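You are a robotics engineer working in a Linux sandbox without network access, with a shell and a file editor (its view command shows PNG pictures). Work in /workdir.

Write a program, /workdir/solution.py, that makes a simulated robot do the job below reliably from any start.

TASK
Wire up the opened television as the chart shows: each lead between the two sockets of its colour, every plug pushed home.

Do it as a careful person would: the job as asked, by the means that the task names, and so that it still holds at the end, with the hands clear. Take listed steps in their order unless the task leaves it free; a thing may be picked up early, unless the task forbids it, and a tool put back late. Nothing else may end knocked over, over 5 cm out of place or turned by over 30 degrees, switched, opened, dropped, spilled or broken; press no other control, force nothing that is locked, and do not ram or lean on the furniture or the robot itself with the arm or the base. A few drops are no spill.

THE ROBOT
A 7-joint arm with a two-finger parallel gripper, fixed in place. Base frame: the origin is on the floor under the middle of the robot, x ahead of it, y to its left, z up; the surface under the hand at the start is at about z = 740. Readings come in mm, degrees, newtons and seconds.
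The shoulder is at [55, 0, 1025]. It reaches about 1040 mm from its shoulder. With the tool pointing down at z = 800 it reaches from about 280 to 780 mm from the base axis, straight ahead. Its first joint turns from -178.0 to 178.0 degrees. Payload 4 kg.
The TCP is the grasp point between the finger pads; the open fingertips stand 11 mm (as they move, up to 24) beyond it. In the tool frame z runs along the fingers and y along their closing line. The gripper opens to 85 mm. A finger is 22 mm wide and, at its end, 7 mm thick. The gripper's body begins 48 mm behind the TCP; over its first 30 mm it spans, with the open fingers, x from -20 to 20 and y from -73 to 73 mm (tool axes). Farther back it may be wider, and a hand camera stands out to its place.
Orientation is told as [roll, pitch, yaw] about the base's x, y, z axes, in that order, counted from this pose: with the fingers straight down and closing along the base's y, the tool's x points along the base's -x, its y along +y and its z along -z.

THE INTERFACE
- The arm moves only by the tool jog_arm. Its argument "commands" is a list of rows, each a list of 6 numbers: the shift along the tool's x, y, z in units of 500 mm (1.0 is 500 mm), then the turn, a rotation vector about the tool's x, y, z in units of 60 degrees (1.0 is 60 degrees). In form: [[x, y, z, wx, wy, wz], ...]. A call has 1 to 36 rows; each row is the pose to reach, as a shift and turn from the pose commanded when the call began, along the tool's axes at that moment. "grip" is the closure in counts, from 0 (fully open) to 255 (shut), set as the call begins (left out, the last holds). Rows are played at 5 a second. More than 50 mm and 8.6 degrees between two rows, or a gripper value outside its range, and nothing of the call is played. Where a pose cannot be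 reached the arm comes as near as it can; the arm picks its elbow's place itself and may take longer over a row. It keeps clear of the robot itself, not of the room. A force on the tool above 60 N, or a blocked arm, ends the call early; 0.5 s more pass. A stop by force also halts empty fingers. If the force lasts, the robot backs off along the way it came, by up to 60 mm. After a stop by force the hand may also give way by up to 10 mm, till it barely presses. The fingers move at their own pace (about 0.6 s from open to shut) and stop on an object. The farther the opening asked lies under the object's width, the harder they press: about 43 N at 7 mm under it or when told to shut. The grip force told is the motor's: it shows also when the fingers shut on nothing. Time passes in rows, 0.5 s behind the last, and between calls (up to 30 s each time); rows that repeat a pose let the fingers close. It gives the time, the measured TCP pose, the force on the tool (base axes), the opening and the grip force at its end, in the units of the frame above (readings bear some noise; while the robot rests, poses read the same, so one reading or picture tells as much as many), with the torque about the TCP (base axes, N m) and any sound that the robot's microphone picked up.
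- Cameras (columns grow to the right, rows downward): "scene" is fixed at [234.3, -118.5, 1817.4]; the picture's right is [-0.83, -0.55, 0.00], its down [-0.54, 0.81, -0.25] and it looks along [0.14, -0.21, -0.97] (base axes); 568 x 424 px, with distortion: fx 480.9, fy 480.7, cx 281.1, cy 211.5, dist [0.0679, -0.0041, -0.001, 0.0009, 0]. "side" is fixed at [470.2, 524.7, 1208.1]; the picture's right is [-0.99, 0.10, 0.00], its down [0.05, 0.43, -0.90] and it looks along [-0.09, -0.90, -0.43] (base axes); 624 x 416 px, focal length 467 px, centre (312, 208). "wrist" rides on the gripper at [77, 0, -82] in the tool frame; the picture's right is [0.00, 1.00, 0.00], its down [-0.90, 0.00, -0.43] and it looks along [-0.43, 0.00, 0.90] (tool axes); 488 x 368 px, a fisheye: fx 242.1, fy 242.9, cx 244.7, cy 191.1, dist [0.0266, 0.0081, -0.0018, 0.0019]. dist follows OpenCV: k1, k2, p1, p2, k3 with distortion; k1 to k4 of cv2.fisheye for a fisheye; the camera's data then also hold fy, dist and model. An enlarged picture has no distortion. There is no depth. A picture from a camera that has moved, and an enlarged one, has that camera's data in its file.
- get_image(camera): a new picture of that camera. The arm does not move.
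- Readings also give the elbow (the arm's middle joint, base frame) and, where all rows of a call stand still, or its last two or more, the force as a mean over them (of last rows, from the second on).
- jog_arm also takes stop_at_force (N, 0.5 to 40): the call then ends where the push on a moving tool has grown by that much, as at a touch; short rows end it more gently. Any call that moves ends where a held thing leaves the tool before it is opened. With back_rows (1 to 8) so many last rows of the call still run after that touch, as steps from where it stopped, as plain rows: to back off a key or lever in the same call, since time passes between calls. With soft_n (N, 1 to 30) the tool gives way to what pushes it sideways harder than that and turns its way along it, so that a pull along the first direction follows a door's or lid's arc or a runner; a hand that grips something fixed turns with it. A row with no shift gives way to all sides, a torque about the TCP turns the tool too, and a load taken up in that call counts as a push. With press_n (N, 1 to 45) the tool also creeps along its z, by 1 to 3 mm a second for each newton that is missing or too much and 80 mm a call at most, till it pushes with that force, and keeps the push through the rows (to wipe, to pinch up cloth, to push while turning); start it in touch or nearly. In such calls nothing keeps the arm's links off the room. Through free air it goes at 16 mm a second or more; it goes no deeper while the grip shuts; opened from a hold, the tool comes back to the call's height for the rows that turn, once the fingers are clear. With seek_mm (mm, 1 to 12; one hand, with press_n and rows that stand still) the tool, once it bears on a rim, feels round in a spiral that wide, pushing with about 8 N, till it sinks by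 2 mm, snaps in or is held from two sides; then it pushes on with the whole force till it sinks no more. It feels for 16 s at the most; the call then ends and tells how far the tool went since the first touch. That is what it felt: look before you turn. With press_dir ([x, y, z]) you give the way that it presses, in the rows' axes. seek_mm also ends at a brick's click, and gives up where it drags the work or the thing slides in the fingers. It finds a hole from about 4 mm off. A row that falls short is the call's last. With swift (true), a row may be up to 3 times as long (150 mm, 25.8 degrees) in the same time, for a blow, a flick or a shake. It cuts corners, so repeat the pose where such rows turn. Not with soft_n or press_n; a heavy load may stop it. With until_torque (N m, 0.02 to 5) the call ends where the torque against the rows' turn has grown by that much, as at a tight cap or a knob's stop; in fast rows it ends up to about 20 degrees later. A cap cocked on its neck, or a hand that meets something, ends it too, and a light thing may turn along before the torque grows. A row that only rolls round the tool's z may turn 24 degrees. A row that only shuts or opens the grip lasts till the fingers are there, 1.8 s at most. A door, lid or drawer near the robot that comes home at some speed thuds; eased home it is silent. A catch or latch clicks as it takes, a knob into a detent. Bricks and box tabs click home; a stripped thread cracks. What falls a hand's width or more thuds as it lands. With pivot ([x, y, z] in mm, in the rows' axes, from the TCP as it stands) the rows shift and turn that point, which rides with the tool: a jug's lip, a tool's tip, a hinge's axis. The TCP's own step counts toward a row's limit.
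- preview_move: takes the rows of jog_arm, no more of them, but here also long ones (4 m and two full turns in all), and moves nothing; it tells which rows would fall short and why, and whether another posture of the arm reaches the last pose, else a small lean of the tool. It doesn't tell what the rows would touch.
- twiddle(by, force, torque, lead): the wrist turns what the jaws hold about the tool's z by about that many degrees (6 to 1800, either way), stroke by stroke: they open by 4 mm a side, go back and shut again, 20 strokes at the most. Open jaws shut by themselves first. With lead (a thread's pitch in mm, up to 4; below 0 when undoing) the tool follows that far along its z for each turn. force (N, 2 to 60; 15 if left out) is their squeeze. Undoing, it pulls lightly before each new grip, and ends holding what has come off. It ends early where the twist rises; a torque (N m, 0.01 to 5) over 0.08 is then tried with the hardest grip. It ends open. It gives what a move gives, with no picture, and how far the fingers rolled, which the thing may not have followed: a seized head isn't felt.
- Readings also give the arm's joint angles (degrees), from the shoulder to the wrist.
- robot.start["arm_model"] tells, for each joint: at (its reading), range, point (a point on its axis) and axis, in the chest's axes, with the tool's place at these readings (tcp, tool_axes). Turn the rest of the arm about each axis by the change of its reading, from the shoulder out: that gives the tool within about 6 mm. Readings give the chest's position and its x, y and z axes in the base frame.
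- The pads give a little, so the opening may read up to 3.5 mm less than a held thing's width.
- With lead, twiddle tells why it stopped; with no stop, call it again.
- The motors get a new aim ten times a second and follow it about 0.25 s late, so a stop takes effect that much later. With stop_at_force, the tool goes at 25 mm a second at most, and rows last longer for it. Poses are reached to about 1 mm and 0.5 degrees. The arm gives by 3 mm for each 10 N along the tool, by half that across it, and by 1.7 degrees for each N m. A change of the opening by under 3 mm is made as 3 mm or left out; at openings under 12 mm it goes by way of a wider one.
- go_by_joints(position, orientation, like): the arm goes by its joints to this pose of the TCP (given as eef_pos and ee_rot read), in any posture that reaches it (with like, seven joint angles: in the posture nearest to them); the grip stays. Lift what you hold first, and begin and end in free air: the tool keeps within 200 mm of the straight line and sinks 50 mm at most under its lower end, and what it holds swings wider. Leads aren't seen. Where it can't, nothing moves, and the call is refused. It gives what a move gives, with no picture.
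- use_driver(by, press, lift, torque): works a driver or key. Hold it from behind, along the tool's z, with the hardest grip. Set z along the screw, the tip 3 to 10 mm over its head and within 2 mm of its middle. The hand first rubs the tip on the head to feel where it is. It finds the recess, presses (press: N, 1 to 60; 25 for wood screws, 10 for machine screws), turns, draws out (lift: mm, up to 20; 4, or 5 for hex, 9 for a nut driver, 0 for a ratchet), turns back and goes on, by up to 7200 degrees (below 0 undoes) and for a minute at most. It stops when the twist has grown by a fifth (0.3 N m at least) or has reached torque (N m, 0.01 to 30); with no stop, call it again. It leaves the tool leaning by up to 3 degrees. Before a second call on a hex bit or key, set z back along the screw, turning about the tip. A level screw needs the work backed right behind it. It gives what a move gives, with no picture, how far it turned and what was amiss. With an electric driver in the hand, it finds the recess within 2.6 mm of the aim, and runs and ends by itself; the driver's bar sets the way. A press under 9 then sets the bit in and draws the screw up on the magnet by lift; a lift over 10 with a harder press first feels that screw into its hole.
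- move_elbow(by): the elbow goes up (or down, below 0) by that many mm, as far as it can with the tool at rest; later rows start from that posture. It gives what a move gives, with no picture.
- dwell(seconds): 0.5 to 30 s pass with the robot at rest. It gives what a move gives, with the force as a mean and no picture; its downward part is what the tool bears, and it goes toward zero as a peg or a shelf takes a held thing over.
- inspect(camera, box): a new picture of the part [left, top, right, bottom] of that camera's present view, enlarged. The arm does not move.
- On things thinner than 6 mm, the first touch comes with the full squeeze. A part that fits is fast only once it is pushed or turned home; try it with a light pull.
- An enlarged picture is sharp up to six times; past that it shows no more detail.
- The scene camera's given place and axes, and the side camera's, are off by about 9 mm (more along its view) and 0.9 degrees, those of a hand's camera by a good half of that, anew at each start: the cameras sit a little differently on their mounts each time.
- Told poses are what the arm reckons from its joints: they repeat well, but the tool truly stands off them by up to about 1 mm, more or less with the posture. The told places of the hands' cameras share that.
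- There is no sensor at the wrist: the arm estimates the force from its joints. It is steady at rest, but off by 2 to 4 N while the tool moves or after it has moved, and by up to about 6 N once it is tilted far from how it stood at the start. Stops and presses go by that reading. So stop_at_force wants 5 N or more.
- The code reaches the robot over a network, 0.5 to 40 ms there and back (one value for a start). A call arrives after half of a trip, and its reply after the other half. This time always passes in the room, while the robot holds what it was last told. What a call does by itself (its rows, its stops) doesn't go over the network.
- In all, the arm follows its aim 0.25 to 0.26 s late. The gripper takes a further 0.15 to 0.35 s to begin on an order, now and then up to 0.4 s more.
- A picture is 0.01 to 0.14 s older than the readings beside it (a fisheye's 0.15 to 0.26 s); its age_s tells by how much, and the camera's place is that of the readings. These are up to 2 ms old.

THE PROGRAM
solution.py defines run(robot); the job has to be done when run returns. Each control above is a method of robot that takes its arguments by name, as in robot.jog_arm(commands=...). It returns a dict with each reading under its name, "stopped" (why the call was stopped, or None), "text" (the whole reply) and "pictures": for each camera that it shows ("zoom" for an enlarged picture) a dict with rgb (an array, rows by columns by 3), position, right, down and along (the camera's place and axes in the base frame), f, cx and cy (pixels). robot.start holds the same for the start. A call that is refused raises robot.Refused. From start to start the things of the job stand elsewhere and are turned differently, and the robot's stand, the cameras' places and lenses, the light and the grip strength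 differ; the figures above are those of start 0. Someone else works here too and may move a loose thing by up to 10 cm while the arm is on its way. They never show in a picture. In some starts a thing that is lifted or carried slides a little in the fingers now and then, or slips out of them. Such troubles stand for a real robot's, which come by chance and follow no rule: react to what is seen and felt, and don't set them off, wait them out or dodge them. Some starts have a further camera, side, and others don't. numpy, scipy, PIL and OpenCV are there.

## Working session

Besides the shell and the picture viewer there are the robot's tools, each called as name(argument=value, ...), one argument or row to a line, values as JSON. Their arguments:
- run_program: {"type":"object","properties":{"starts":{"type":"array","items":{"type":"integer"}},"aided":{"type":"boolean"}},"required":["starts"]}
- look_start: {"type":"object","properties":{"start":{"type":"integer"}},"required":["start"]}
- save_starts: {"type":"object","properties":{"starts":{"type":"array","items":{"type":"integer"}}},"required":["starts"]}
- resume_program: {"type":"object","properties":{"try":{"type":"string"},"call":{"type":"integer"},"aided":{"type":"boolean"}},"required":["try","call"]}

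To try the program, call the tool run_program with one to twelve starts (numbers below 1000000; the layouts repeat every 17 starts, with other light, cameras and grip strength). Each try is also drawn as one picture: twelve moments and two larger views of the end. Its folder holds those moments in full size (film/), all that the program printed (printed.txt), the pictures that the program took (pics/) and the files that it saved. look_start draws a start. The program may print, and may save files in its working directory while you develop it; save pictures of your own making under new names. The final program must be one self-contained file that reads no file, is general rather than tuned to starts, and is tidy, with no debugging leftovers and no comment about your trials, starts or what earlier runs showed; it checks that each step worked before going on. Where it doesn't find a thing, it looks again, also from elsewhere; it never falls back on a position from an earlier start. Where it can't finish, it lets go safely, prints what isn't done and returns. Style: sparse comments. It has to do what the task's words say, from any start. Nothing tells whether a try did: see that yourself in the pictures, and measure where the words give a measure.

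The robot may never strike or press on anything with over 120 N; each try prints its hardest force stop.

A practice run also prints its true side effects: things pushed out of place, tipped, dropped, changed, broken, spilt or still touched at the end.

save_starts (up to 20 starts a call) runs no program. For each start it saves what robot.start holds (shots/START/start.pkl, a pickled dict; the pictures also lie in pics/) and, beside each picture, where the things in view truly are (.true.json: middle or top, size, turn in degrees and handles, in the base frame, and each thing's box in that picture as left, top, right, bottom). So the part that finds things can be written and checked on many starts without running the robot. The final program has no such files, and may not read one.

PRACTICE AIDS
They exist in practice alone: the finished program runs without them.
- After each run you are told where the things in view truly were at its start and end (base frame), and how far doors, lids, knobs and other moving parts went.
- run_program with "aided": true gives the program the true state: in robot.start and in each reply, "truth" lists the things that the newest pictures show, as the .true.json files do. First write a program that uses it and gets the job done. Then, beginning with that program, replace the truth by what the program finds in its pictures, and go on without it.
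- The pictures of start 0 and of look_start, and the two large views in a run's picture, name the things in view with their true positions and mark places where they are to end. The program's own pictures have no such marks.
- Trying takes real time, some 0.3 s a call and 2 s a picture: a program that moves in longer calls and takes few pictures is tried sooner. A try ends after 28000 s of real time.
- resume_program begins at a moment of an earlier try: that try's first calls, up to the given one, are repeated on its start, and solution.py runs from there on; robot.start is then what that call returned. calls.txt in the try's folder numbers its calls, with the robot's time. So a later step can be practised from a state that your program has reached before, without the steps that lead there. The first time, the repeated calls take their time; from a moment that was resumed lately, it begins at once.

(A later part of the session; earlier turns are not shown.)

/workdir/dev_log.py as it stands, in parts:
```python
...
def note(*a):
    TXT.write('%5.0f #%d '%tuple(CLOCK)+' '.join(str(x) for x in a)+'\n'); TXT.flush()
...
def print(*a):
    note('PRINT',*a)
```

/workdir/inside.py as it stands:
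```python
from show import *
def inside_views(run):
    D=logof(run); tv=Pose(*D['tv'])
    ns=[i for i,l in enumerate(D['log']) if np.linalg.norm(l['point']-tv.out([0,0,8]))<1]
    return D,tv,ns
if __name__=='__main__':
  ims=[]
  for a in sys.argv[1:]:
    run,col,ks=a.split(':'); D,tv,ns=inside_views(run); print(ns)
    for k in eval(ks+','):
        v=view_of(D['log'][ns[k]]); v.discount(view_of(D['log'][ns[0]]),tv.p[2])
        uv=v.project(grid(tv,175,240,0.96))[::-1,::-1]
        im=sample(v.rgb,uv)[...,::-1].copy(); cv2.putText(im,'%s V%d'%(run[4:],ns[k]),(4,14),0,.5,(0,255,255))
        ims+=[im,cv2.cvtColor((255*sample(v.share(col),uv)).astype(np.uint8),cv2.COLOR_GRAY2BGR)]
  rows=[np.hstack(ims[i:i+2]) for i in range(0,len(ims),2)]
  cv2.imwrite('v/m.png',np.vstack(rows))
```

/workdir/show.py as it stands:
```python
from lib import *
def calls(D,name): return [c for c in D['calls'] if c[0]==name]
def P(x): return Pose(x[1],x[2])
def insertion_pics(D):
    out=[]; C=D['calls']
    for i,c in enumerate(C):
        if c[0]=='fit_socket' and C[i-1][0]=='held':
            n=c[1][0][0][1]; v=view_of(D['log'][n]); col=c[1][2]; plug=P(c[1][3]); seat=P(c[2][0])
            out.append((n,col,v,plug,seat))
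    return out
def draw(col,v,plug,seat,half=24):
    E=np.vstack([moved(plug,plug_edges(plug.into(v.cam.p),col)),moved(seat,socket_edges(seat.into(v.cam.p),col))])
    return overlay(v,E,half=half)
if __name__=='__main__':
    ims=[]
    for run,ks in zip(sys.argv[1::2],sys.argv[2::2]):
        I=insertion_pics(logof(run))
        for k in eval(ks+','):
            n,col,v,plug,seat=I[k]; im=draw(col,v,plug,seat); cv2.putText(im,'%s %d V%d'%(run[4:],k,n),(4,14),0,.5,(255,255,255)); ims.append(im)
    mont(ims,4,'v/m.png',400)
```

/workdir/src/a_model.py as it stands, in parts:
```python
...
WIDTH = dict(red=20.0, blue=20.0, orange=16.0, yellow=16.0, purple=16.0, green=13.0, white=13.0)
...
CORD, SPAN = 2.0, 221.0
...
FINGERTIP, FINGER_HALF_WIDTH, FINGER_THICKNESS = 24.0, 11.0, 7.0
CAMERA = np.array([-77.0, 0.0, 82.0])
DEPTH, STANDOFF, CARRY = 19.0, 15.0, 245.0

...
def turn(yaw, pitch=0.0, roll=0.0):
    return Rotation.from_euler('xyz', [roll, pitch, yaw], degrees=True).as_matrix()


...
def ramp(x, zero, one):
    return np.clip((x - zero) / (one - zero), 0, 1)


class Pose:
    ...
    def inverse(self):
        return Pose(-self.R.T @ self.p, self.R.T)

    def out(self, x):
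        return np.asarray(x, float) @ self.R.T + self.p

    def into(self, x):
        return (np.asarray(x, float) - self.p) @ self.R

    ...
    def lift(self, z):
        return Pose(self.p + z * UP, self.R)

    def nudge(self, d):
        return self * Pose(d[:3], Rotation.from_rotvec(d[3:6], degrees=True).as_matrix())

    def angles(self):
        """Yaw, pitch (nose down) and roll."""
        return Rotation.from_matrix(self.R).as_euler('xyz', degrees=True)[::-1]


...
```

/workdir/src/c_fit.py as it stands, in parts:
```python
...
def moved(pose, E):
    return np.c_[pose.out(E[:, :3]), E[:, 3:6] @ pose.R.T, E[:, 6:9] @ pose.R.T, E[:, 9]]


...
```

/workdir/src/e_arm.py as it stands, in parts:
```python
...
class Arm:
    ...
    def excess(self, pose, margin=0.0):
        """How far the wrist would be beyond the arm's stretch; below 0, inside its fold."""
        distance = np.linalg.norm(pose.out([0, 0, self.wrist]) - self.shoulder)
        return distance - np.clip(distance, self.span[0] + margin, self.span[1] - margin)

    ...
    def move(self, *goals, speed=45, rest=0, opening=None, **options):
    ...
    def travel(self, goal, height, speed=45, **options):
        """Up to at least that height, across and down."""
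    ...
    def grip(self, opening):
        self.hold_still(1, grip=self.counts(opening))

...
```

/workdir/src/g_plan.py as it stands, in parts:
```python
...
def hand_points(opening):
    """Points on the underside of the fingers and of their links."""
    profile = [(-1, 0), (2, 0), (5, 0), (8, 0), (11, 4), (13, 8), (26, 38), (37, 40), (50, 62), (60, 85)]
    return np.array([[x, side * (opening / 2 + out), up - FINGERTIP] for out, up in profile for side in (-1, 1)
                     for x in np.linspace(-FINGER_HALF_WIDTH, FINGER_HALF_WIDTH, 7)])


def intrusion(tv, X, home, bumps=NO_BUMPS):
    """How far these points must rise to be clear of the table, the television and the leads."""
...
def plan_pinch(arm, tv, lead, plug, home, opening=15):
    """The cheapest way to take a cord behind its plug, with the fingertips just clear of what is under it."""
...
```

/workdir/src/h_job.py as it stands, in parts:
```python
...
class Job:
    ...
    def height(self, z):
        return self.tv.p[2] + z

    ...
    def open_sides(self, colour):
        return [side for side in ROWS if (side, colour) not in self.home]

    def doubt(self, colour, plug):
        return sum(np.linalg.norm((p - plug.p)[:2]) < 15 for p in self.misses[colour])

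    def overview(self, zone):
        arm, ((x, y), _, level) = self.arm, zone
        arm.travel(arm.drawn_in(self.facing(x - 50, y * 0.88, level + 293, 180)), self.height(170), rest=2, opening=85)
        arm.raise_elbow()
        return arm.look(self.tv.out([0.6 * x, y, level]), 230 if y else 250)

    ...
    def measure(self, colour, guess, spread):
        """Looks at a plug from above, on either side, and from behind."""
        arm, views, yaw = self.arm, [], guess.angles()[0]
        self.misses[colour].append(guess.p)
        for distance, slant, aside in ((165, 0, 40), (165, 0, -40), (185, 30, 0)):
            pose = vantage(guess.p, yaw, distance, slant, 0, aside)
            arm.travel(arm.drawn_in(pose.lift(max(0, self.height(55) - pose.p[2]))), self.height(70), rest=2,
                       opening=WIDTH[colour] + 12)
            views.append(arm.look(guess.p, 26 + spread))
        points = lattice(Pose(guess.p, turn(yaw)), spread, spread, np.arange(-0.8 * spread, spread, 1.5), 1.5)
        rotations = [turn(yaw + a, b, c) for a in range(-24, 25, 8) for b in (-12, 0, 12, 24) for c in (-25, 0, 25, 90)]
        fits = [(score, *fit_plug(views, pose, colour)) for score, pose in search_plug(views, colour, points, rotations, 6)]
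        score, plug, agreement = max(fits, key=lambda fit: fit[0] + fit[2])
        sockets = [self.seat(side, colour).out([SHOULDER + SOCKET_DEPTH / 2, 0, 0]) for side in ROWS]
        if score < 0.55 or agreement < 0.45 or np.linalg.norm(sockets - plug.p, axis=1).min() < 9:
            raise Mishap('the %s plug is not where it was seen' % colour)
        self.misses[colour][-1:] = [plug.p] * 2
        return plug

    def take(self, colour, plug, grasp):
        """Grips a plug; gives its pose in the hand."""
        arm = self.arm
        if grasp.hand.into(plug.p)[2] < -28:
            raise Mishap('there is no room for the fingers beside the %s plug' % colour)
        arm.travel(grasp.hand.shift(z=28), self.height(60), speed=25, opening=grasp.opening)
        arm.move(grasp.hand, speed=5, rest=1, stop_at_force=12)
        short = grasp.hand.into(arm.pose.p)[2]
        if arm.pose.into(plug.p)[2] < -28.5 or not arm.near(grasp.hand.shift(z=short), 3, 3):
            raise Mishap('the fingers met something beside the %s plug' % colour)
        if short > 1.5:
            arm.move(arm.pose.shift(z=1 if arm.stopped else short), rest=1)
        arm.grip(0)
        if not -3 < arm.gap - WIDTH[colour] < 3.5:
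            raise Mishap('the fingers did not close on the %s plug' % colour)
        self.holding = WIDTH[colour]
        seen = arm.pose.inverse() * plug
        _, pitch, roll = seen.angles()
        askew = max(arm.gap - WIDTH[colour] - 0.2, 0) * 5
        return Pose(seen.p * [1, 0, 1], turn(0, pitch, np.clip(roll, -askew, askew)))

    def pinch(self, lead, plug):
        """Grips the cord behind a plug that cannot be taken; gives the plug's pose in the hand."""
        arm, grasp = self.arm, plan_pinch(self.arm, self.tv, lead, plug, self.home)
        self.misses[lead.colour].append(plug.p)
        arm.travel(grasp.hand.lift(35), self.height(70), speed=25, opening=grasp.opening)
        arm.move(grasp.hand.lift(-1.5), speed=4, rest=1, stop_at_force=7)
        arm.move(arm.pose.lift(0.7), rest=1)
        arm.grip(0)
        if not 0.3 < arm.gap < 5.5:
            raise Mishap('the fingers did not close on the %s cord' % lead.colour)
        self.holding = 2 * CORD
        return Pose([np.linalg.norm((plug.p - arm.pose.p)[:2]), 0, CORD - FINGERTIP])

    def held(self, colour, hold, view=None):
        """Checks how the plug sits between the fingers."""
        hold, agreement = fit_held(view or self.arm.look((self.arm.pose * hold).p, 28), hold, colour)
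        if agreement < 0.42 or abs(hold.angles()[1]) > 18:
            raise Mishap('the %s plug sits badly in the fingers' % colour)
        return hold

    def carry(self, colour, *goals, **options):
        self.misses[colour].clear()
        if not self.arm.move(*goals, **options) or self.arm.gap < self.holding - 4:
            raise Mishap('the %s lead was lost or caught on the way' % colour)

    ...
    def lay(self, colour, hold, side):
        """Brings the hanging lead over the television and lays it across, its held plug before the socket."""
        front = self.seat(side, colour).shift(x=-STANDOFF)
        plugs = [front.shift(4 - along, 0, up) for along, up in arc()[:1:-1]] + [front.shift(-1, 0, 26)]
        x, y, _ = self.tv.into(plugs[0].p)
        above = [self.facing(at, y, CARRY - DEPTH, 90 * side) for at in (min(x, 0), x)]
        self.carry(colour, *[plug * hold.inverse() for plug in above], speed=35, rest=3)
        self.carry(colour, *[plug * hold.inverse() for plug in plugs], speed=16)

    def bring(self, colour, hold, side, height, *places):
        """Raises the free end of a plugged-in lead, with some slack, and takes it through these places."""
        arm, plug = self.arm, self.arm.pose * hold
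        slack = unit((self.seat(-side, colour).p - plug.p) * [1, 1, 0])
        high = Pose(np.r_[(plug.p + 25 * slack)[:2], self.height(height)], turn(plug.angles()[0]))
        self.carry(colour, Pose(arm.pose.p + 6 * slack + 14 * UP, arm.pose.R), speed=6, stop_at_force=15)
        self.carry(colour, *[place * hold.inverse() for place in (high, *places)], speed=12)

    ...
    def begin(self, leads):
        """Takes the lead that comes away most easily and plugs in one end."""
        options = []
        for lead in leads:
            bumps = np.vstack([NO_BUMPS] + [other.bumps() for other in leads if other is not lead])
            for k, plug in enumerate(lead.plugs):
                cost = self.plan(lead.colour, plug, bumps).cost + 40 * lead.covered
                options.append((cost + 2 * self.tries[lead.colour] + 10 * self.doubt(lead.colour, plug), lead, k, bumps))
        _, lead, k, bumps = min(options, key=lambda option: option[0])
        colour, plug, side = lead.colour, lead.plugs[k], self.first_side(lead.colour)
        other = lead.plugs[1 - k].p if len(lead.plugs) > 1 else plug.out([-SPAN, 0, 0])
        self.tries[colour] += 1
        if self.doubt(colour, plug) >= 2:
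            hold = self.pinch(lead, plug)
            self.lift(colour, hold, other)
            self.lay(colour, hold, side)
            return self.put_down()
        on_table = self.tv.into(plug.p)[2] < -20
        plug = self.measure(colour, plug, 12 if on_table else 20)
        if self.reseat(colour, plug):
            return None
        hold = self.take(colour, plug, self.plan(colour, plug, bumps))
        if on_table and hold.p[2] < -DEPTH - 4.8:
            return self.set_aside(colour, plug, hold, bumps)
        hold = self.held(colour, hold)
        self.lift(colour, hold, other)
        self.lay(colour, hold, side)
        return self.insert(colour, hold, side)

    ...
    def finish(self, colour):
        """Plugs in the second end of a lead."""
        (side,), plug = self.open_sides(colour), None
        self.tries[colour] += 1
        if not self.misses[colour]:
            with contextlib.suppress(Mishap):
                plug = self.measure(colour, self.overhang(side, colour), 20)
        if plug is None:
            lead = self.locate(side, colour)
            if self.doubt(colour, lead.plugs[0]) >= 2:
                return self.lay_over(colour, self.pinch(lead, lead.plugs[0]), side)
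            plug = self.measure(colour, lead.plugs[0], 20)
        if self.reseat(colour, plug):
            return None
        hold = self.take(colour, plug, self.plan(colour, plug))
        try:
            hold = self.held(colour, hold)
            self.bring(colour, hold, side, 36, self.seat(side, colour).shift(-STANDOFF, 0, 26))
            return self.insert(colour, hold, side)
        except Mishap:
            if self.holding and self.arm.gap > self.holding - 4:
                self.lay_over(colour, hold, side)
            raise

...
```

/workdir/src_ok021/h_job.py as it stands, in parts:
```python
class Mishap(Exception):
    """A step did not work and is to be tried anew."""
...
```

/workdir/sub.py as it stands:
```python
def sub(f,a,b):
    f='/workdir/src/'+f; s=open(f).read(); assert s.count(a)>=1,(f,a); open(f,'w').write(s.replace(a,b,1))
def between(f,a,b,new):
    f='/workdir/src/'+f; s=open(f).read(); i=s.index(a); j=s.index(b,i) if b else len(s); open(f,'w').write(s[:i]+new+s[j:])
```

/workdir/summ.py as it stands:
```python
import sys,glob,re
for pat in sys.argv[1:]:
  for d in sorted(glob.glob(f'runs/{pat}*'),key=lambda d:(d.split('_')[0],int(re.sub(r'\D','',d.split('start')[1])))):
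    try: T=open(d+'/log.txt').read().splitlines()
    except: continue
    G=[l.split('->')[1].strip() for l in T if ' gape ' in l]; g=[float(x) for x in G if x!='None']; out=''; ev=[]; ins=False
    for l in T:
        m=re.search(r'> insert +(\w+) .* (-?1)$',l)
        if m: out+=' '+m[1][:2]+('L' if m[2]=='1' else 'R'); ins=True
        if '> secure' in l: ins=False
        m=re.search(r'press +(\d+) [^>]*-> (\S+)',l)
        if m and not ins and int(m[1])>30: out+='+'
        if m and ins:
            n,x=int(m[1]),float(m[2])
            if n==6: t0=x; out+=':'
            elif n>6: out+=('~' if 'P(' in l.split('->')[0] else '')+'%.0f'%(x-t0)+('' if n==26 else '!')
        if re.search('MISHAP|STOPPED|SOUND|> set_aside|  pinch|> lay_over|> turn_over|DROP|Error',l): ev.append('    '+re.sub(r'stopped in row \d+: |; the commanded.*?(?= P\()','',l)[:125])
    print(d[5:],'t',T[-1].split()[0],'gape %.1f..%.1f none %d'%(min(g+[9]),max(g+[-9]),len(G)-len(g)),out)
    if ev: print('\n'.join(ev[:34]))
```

```bash
cd /workdir && python3 - <<'E'
from sub import *
between('h_job.py','    def doubt(','    def overview','''    def failures(self, colour, plug):
        """The plug's poses in the attempts that failed at about this place."""
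        return [miss for miss in self.misses[colour] if np.linalg.norm((miss.p - plug.p)[:2]) < 15]

    def doubt(self, colour, plug):
        return len(self.failures(colour, plug))

''')
sub('h_job.py','self.misses[colour].append(guess.p)','self.misses[colour].append(guess)')
sub('h_job.py','''        self.misses[colour][-1:] = [plug.p] * 2
''','''        if abs(plug.angles()[2]) > 90:
            plug = plug * Pose(np.zeros(3), turn(0, 0, 180))
        # This stands as a failure until the plug has been moved.
        self.misses[colour][-1:] = [plug, plug]
''')
sub('h_job.py','''        if grasp.hand.into(plug.p)[2] < -28:
''','''        if abs((grasp.hand.inverse() * plug).angles()[2]) > 27:
            raise Mishap('the %s plug lies on its side' % colour)
        if grasp.hand.into(plug.p)[2] < -28:
''')
sub('h_job.py','if not -3 < arm.gap - WIDTH[colour] < 3.5:','if not -2 < arm.gap - WIDTH[colour] < 3.5:')
between('h_job.py','    def pinch(','    def held(','''    def pinch(self, lead, plug, side):
        """Grips the cord behind a plug that cannot be taken; gives the plug's pose in the hand."""
        arm, grasp = self.arm, plan_pinch(self.arm, self.tv, lead, plug, self.home)
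        roll = max((miss.angles()[2] for miss in self.failures(lead.colour, plug)), key=abs)
        if abs(roll) > TIPPING:
            seat = self.seat(side, lead.colour).lift(30)
            roll = min(TIPPING * side, -TIPPING * side, key=lambda r: abs(arm.excess(seat.nudge([0, 0, 0, -r, 0, 0]), 20)))
        self.misses[lead.colour].append(plug)
        arm.travel(grasp.hand.lift(35), self.height(70), speed=25, opening=grasp.opening)
        arm.move(grasp.hand.lift(-1.5), speed=4, rest=1, stop_at_force=7)
        arm.move(arm.pose.lift(0.7), rest=1)
        arm.grip(0)
        if not 0.3 < arm.gap < 5.5:
            raise Mishap('the fingers did not close on the %s cord' % lead.colour)
        self.holding = 2 * CORD
        return Pose([np.linalg.norm((plug.p - arm.pose.p)[:2]), 0, CORD - FINGERTIP], turn(0, 0, roll))

''')
sub('a_model.py','DEPTH, STANDOFF, CARRY = 19.0, 15.0, 245.0','DEPTH, STANDOFF, CARRY, TIPPING = 19.0, 15.0, 245.0, 60.0')
sub('h_job.py','''            hold = self.pinch(lead, plug)
            self.lift(colour, hold, other)''','''            hold = self.pinch(lead, plug, side)
            self.lift(colour, Pose(hold.p), other)''')
sub('h_job.py','self.pinch(lead, lead.plugs[0]), side)','self.pinch(lead, lead.plugs[0], side), side)')
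sub('h_job.py','''        self.carry(colour, *[place * hold.inverse() for place in (high, *places)], speed=12)''','''        self.carry(colour, *[self.clear(place * hold.inverse()) for place in (high, *places)], speed=12)''')
sub('h_job.py','''        self.carry(colour, *[plug * hold.inverse() for plug in plugs], speed=16)''','''        self.carry(colour, *[self.clear(plug * hold.inverse()) for plug in plugs], speed=16)''')
sub('h_job.py','''    def carry(self''','''    def clear(self, hand):
        return hand.lift(max(0, 3 + intrusion(self.tv, hand.out(hand_points(self.arm.gap)), self.home)))

    def carry(self''')
sub('h_job.py','''+ 40 * lead.covered
''','''+ 40 * lead.covered + 30 * ramp(lead.clarity, 1.0, 0.6)
''')
E
cat > dev_turn.py <<'E'
_measure=Job.measure; DONE=set()
def measure_turning(self,colour,guess,spread):
    plug=_measure(self,colour,guess,spread)
    n=len(self.open_sides(colour)); want=1+(list(WIDTH).index(colour)+SEED+int(self.tv.p[1]>-200))%2
    if colour not in DONE and n==want:
        DONE.add(colour); fake=plug*Pose([0,0,0],turn(0,0,85)); self.misses[colour][-2:]=[fake,fake]; note('DROP turn',colour,n)
        e=Mishap('turn'); e.seen=1; raise e
    if abs(plug.angles()[2])>15: note('DROP roll',colour,n,'%.0f'%plug.angles()[2])
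    return plug
Job.measure=measure_turning
SEED=0
E
./build.sh dev_log.py dev_turn.py dev3.py
```

```text
(no output)
```

run_program(
  starts=[3,6],
)

```text
start 3: the program ran to its end; ended at 1047 s after 726 calls; force stops 0; side effects: none; picture: runs/025_start3/film.png
truly, at the start (base frame, mm): red lead middle [362.0, 283.0, 744.0]; red plug middle [252.0, 288.0, 746.0], turned 86.0 degrees; red plug middle [473.0, 279.0, 747.0], turned -91.0 degrees; green lead middle [428.0, 281.0, 743.0]; green plug middle [325.0, 322.0, 746.0], turned 68.0 degrees; green plug middle [530.0, 239.0, 746.0], turned -111.0 degrees; orange lead middle [364.0, 366.0, 744.0]; orange plug middle [257.0, 339.0, 746.0], turned 104.0 degrees; orange plug middle [471.0, 392.0, 747.0], turned -76.0 degrees; purple lead middle [433.0, 384.0, 743.0]; purple plug middle [333.0, 432.0, 746.0], turned 65.0 degrees; purple plug middle [532.0, 337.0, 746.0], turned -115.0 degrees; yellow lead middle [399.0, -284.0, 743.0]; yellow plug middle [289.0, -289.0, 746.0], turned 93.0 degrees; yellow plug middle [510.0, -279.0, 746.0], turned -87.0 degrees; blue lead middle [511.0, -293.0, 743.0]
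truly, at the end (base frame, mm): red lead middle [475.0, 7.0, 778.0]; red plug middle [438.0, 88.0, 785.0], turned 0.0 degrees; red plug middle [476.0, -88.0, 785.0], turned 179.0 degrees; green lead middle [302.0, -1.0, 779.0]; green plug middle [324.0, 88.0, 784.0], turned 0.0 degrees; green plug middle [286.0, -88.0, 784.0], turned -180.0 degrees; orange lead middle [513.0, 9.0, 779.0]; orange plug middle [476.0, 88.0, 785.0], turned 1.0 degrees; orange plug middle [514.0, -87.0, 785.0], turned 179.0 degrees; purple lead middle [327.0, 1.0, 777.0]; purple plug middle [324.0, -88.0, 785.0], turned -179.0 degrees; purple plug middle [362.0, 88.0, 784.0], turned 0.0 degrees; yellow lead middle [420.0, 3.0, 778.0]; yellow plug middle [400.0, 88.0, 784.0], turned 1.0 degrees; yellow plug middle [400.0, -88.0, 785.0], turned 180.0 degrees; blue lead middle [470.0, 3.0, 779.0]
14 home

start 6: the program ran to its end; ended at 1428 s after 950 calls; force stops 0; side effects: none; picture: runs/025_start6/film.png
truly, at the start (base frame, mm): red lead middle [490.0, 303.0, 743.0]; red plug middle [399.0, 366.0, 747.0], turned 57.0 degrees; red plug middle [581.0, 242.0, 746.0], turned -121.0 degrees; green lead middle [483.0, 314.0, 745.0]; green plug middle [375.0, 288.0, 747.0], turned 103.0 degrees; green plug middle [590.0, 340.0, 747.0], turned -77.0 degrees; orange lead middle [415.0, 376.0, 743.0]; orange plug middle [304.0, 377.0, 746.0], turned 89.0 degrees; orange plug middle [525.0, 373.0, 746.0], turned -91.0 degrees; purple lead middle [399.0, 436.0, 743.0]; purple plug middle [291.0, 462.0, 746.0], turned 76.0 degrees; purple plug middle [506.0, 410.0, 746.0], turned -104.0 degrees; yellow lead middle [447.0, -259.0, 743.0]; yellow plug middle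 [339.0, -282.0, 746.0], turned 102.0 degrees; yellow plug middle [555.0, -238.0, 746.0], turned -79.0 degrees; blue lead middle [419.0, -354.0, 743.0]
truly, at the end (base frame, mm): red lead middle [472.0, 1.0, 783.0]; red plug middle [476.0, -88.0, 784.0], turned 0.0 degrees; red plug middle [438.0, 88.0, 785.0], turned 180.0 degrees; green lead middle [304.0, -1.0, 777.0]; green plug middle [324.0, 88.0, 785.0], turned 1.0 degrees; green plug middle [286.0, -88.0, 785.0], turned -179.0 degrees; orange lead middle [513.0, 9.0, 778.0]; orange plug middle [476.0, 88.0, 785.0], turned 1.0 degrees; orange plug middle [514.0, -88.0, 785.0], turned 180.0 degrees; purple lead middle [333.0, 0.0, 779.0]; purple plug middle [324.0, -88.0, 784.0], turned -179.0 degrees; purple plug middle [362.0, 88.0, 784.0], turned 0.0 degrees; yellow lead middle [420.0, 3.0, 778.0]; yellow plug middle [400.0, 88.0, 784.0], turned 1.0 degrees; yellow plug middle [400.0, -88.0, 784.0], turned 180.0 degrees; blue lead middle [475.0, 1.0, 781.0]
14 home
```

```bash
cd /workdir && sed -i 's/ev\[:34\]/ev[:44]/; s/|> lay_over|/|/; s/\[:125\]/[:110]/' summ.py && python3 summ.py 025
```

```text
025_start3 t 1043 gape -0.5..0.6 none 1  orR:7 orL:7 puL:6 puR:7 reR:7 reL:6 grL:5 grR:7 blL:6 yeL:6 yeR:6 whL:7 whR:6 blR:6 blL:2~7
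       50 #33 DROP turn red 2
       68 #45 DROP turn orange 2
      166 #112 DROP turn purple 2
      383 #260 DROP turn green 1
      396 #267    pinch -> P(67.44 0.00 -22.00|0.0 0.0 60.0) F[-1.3  1.8 -1.1] gap 1.3 P(316.30 -66.70 818.00|-81.
      492 #334 DROP turn blue 1
      505 #341 MISHAP pinch the fingers did not close on the blue cord gap 0.0
      522 #350    pinch -> P(68.05 0.00 -22.00|0.0 0.0 60.0) F[1.4 1.7 0. ] gap 0.8 P(512.60 -66.10 817.80|-71.0 0
      527 #352 MISHAP bring the blue lead was lost or caught on the way gap 0.8
      541 #364 MISHAP measure the blue plug is not where it was seen gap 31.5
      552 #372 MISHAP measure the blue plug is not where it was seen gap 31.9
      568 #382 MISHAP measure the blue plug is not where it was seen gap 31.3
      584 #390 MISHAP pinch the fingers did not close on the blue cord gap 0.0
      600 #398 MISHAP pinch the fingers did not close on the blue cord gap 0.0
      616 #406 MISHAP pinch the fingers did not close on the blue cord gap 0.0
      630 #414 MISHAP locate the free end of the blue lead is not to be seen gap 85.3
      639 #422 MISHAP measure the blue plug is not where it was seen gap 31.9
      652 #430 MISHAP measure the blue plug is not where it was seen gap 31.5
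      667 #440 MISHAP measure the blue plug is not where it was seen gap 31.5
      685 #448    pinch -> P(68.47 0.00 -22.00|0.0 0.0 0.0) F[1.  1.2 4.2] gap 2.7 P(509.80 -38.70 798.10|-60.9 -0
      745 #488 DROP turn yellow 1
      758 #495    pinch -> P(36.89 0.00 -22.00|0.0 0.0 60.0) F[ 0.  -0.5  0.4] gap 2.7 P(398.20 -97.50 818.00|-88.
      807 #534 DROP turn white 2
      940 #643 MISHAP secure the blue plug is not home gap 26.9
      947 #651 MISHAP measure the blue plug is not where it was seen gap 30.9
      959 #659 MISHAP take there is no room for the fingers beside the blue plug gap 31.5
      977 #667    pinch -> P(31.41 0.00 -22.00|0.0 0.0 6.2) F[ 1.1 -1.3 -1.2] gap 2.3 P(518.10 62.60 794.80|39.8 0
025_start6 t 1424 gape -0.5..0.4 none 2  grL:6 grR:7 puL:6 puR:7 orR:6 orL:7 reR:1~7 blL:6 yeL:6 yeR:7 whL:6 whR:6 reL:6 blR:6 orR:7
       49 #33 DROP turn orange 2
       68 #46 DROP turn purple 2
      126 #85 DROP turn green 1
      140 #92    pinch -> P(51.41 0.00 -22.00|0.0 0.0 60.0) F[-1.   0.5  0.6] gap 2.1 P(321.80 -82.40 802.40|-84.2
      245 #162 MISHAP take the fingers did not close on the purple plug gap 0.0
      262 #171    pinch -> P(39.26 0.00 -22.00|0.0 0.0 4.7) F[-0.4  1.2 -0.3] gap 2.8 P(361.00 -96.00 818.30|-87.7
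      310 #210 DROP turn red 2
      409 #278    pinch -> P(30.72 0.00 -22.00|0.0 0.0 60.0) F[ 0.6 -0.8  0.9] gap 2.8 P(424.80 348.20 765.40|147.
      418 #281 MISHAP lay the red lead was lost or caught on the way gap 2.8
      441 #294 DROP roll red 2 84
      441 #294 MISHAP take the red plug lies on its side gap 32.0
      461 #308 DROP roll red 2 -87
      461 #308 MISHAP take the red plug lies on its side gap 31.5
      478 #317    pinch -> P(51.75 0.00 -22.00|0.0 0.0 60.0) F[-0.3 -0.4  0.7] gap 2.3 P(400.40 117.90 817.30|-99.
      484 #320 MISHAP lay the red lead was lost or caught on the way gap 2.3
      508 #333 DROP roll red 2 81
      508 #333 MISHAP take the red plug lies on its side gap 31.5
      525 #342    pinch -> P(51.60 0.00 -22.00|0.0 0.0 60.0) F[-0.4  0.7  1.2] gap 2.1 P(396.10 118.30 817.50|-89.
      532 #345 MISHAP lay the red lead was lost or caught on the way gap 2.1
      555 #358 DROP roll red 2 30
      555 #358 MISHAP take the red plug lies on its side gap 32.4
      570 #367    pinch -> P(49.81 0.00 -22.00|0.0 0.0 29.7) F[-0.5 -0.3  0.5] gap 2.1 P(394.70 134.00 820.90|-113
      603 #386 STOPPED the held thing left the tool P(470.90 -65.30 801.50|-96.4 3.6 17.0) gap 0.0 F [-1.7  0.9  0
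      603 #386 MISHAP take the fingers did not close on the red plug gap 0.0
      621 #399 MISHAP take the fingers met something beside the red plug gap 25.3
      639 #408    pinch -> P(31.39 0.00 -22.00|0.0 0.0 1.3) F[-1.1 -0.4  1. ] gap 2.1 P(498.90 -37.20 795.40|-99.0
      668 #424 DROP roll red 2 90
      668 #424 MISHAP take the red plug lies on its side gap 31.3
      684 #433    pinch -> P(30.73 0.00 -22.00|0.0 0.0 60.0) F[ 0.  -0.5 -0.2] gap 1.6 P(475.40 -39.50 794.50|-88.
      692 #436 MISHAP lay the red lead was lost or caught on the way gap 1.6
      810 #507 DROP turn blue 1
      823 #514    pinch -> P(67.62 0.00 -22.00|0.0 0.0 60.0) F[-0.8  0.6  1.4] gap 0.5 P(513.10 -67.70 818.20|-74.
      828 #516 MISHAP bring the blue lead was lost or caught on the way gap 0.5
      842 #528 MISHAP measure the blue plug is not where it was seen gap 32.0
      853 #536 MISHAP measure the blue plug is not where it was seen gap 31.5
      866 #546 MISHAP measure the blue plug is not where it was seen gap 32.0
      882 #554 MISHAP pinch the fingers did not close on the blue cord gap 0.0
      897 #562 MISHAP pinch the fingers did not close on the blue cord gap 0.0
      913 #570 MISHAP pinch the fingers did not close on the blue cord gap 0.0
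      927 #578 MISHAP locate the free end of the blue lead is not to be seen gap 84.4
      936 #586 MISHAP measure the blue plug is not where it was seen gap 32.0
      948 #594 MISHAP measure the blue plug is not where it was seen gap 31.5
      962 #604 MISHAP measure the blue plug is not where it was seen gap 31.5
      977 #612 MISHAP pinch the fingers did not close on the blue cord gap 0.0
```

```bash
cd /workdir && awk '$1>=492 && $1<=690' runs/025_start3/log.txt | grep -E "survey ->|> measure|plan_pinch|MISHAP|> bring" | cut -c1-150 | head -30; grep find_tel runs/025_start3/log.txt; python3 - <<'E'
from inside import *
for run in ('025_start3','025_start6'):
    D,tv,ns=inside_views(run); print(list(enumerate(ns)))
E
```

```text
  496 #337    survey -> [L(blue cov0.0 cl1.25 [[515.0, -135.0]])] 
  496 #337    plan_pinch -> G(4.0 P(510.91 -67.10 818.60|-74.4 0.0 0.0) o15) 
  505 #341 MISHAP pinch the fingers did not close on the blue cord gap 0.0
  513 #346    survey -> [L(blue cov0.0 cl1.14 [[520.0, -134.0]])] 
  513 #346    plan_pinch -> G(2.4 P(512.71 -66.01 818.60|-71.0 0.0 0.0) o15) 
  522 #350 > bring  blue P(68.05 0.00 -22.00|0.0 0.0 60.0) -1 50 P(513.13 -114.77 826.90|-90.2 0.0 -0.0) P(513.08 -128.77 801.90|-90.2 0.0 -0.0)
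  527 #352 MISHAP bring the blue lead was lost or caught on the way gap 0.8
  531 #355 > measure  blue P(513.07 -132.77 793.90|-90.2 0.0 -0.0) 20
  541 #364 MISHAP measure the blue plug is not where it was seen gap 31.5
  545 #366    survey -> [L(blue cov0.0 cl0.72 [[552.0, -95.0]])] 
  545 #366 > measure  blue P(552.19 -95.40 784.90|67.0 0.0 0.0) 20
  552 #372 MISHAP measure the blue plug is not where it was seen gap 31.9
  560 #376    survey -> [L(blue cov0.0 cl0.68 [[553.0, -97.0]])] 
  560 #376 > measure  blue P(553.18 -96.90 784.90|56.0 0.0 0.0) 20
  568 #382 MISHAP measure the blue plug is not where it was seen gap 31.3
  576 #386    survey -> [L(blue cov0.0 cl0.62 [[553.0, -96.0]])] 
  576 #386    plan_pinch -> G(-5.8 P(534.47 -138.66 804.10|88.0 0.0 0.0) o15) 
  584 #390 MISHAP pinch the fingers did not close on the blue cord gap 0.0
  591 #394    survey -> [L(blue cov0.0 cl0.45 [[552.0, -96.0]])] 
  591 #394    plan_pinch -> G(-6.3 P(533.89 -137.56 804.10|83.2 0.0 0.0) o15) 
  600 #398 MISHAP pinch the fingers did not close on the blue cord gap 0.0
  607 #402    survey -> [L(blue cov0.0 cl0.35 [[554.0, -96.0]])] 
  607 #402    plan_pinch -> G(-3.9 P(533.85 -137.90 804.10|83.5 0.0 0.0) o15) 
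  616 #406 MISHAP pinch the fingers did not close on the blue cord gap 0.0
  623 #410    survey -> [] 
  626 #412    survey -> [] 
  630 #414    survey -> [] 
  630 #414 MISHAP locate the free end of the blue lead is not to be seen gap 85.3
  633 #416 > measure  blue P(513.07 -132.77 793.90|-90.2 0.0 -0.0) 20
  639 #422 MISHAP measure the blue plug is not where it was seen gap 31.9
   32 #21    find_television -> P(399.51 0.11 776.91|-0.2 0.0 0.0) 
[(0, 9), (1, 10), (2, 15), (3, 20), (4, 36), (5, 41), (6, 57), (7, 73), (8, 85), (9, 93), (10, 106), (11, 107), (12, 111), (13, 115), (14, 119), (15, 120), (16, 121), (17, 122), (18, 128), (19, 132), (20, 136), (21, 137), (22, 149), (23, 157), (24, 162), (25, 202), (26, 206)]
[(0, 9), (1, 10), (2, 15), (3, 20), (4, 32), (5, 40), (6, 52), (7, 60), (8, 65), (9, 81), (10, 83), (11, 87), (12, 92), (13, 93), (14, 97), (15, 98), (16, 102), (17, 103), (18, 107), (19, 111), (20, 112), (21, 116), (22, 117), (23, 125), (24, 138), (25, 142), (26, 146), (27, 150), (28, 151), (29, 152), (30, 153), (31, 159), (32, 163), (33, 167), (34, 168), (35, 169), (36, 174), (37, 186), (38, 194), (39, 210), (40, 211), (41, 217), (42, 224), (43, 232), (44, 236), (45, 254)]
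```

```bash
cd /workdir; ls; wc -l src/*; cat build.sh
```

```text
Z.npy
att.py
base.py
build.sh
calib0.py
dev1.py
dev2.py
dev3.py
dev_drop.py
dev_log.py
dev_turn.py
dev_x.py
h3.npy
held.pkl
heldpics.py
inside.py
last.py
lib.py
measpics.py
mont.py
pics
presses.py
runs
shots
show.py
solution.py
src
src_ok021
start0
sub.py
summ.py
t1.py
t10.py
t11.py
t12.py
t13.py
t14.py
t15.py
t16.py
t17.py
t18.py
t19.py
t2.py
t20.py
t21.py
t3.py
t4.py
t5.py
t6.py
t7.py
t8.py
t9.py
v
  187 src/a_model.py
   62 src/b_tv.py
  261 src/c_fit.py
  125 src/d_leads.py
  181 src/e_arm.py
   34 src/f_setup.py
  103 src/g_plan.py
  394 src/h_job.py
 1347 total
#!/bin/bash
# usage: build.sh [dev files...]
cd /workdir
if [ -n "$1" ]; then cat src/[a-y]_*.py "$@" > solution.py; else cat src/[a-z]_*.py > solution.py; fi
python3 -c "import ast;ast.parse(open('solution.py').read())"
```

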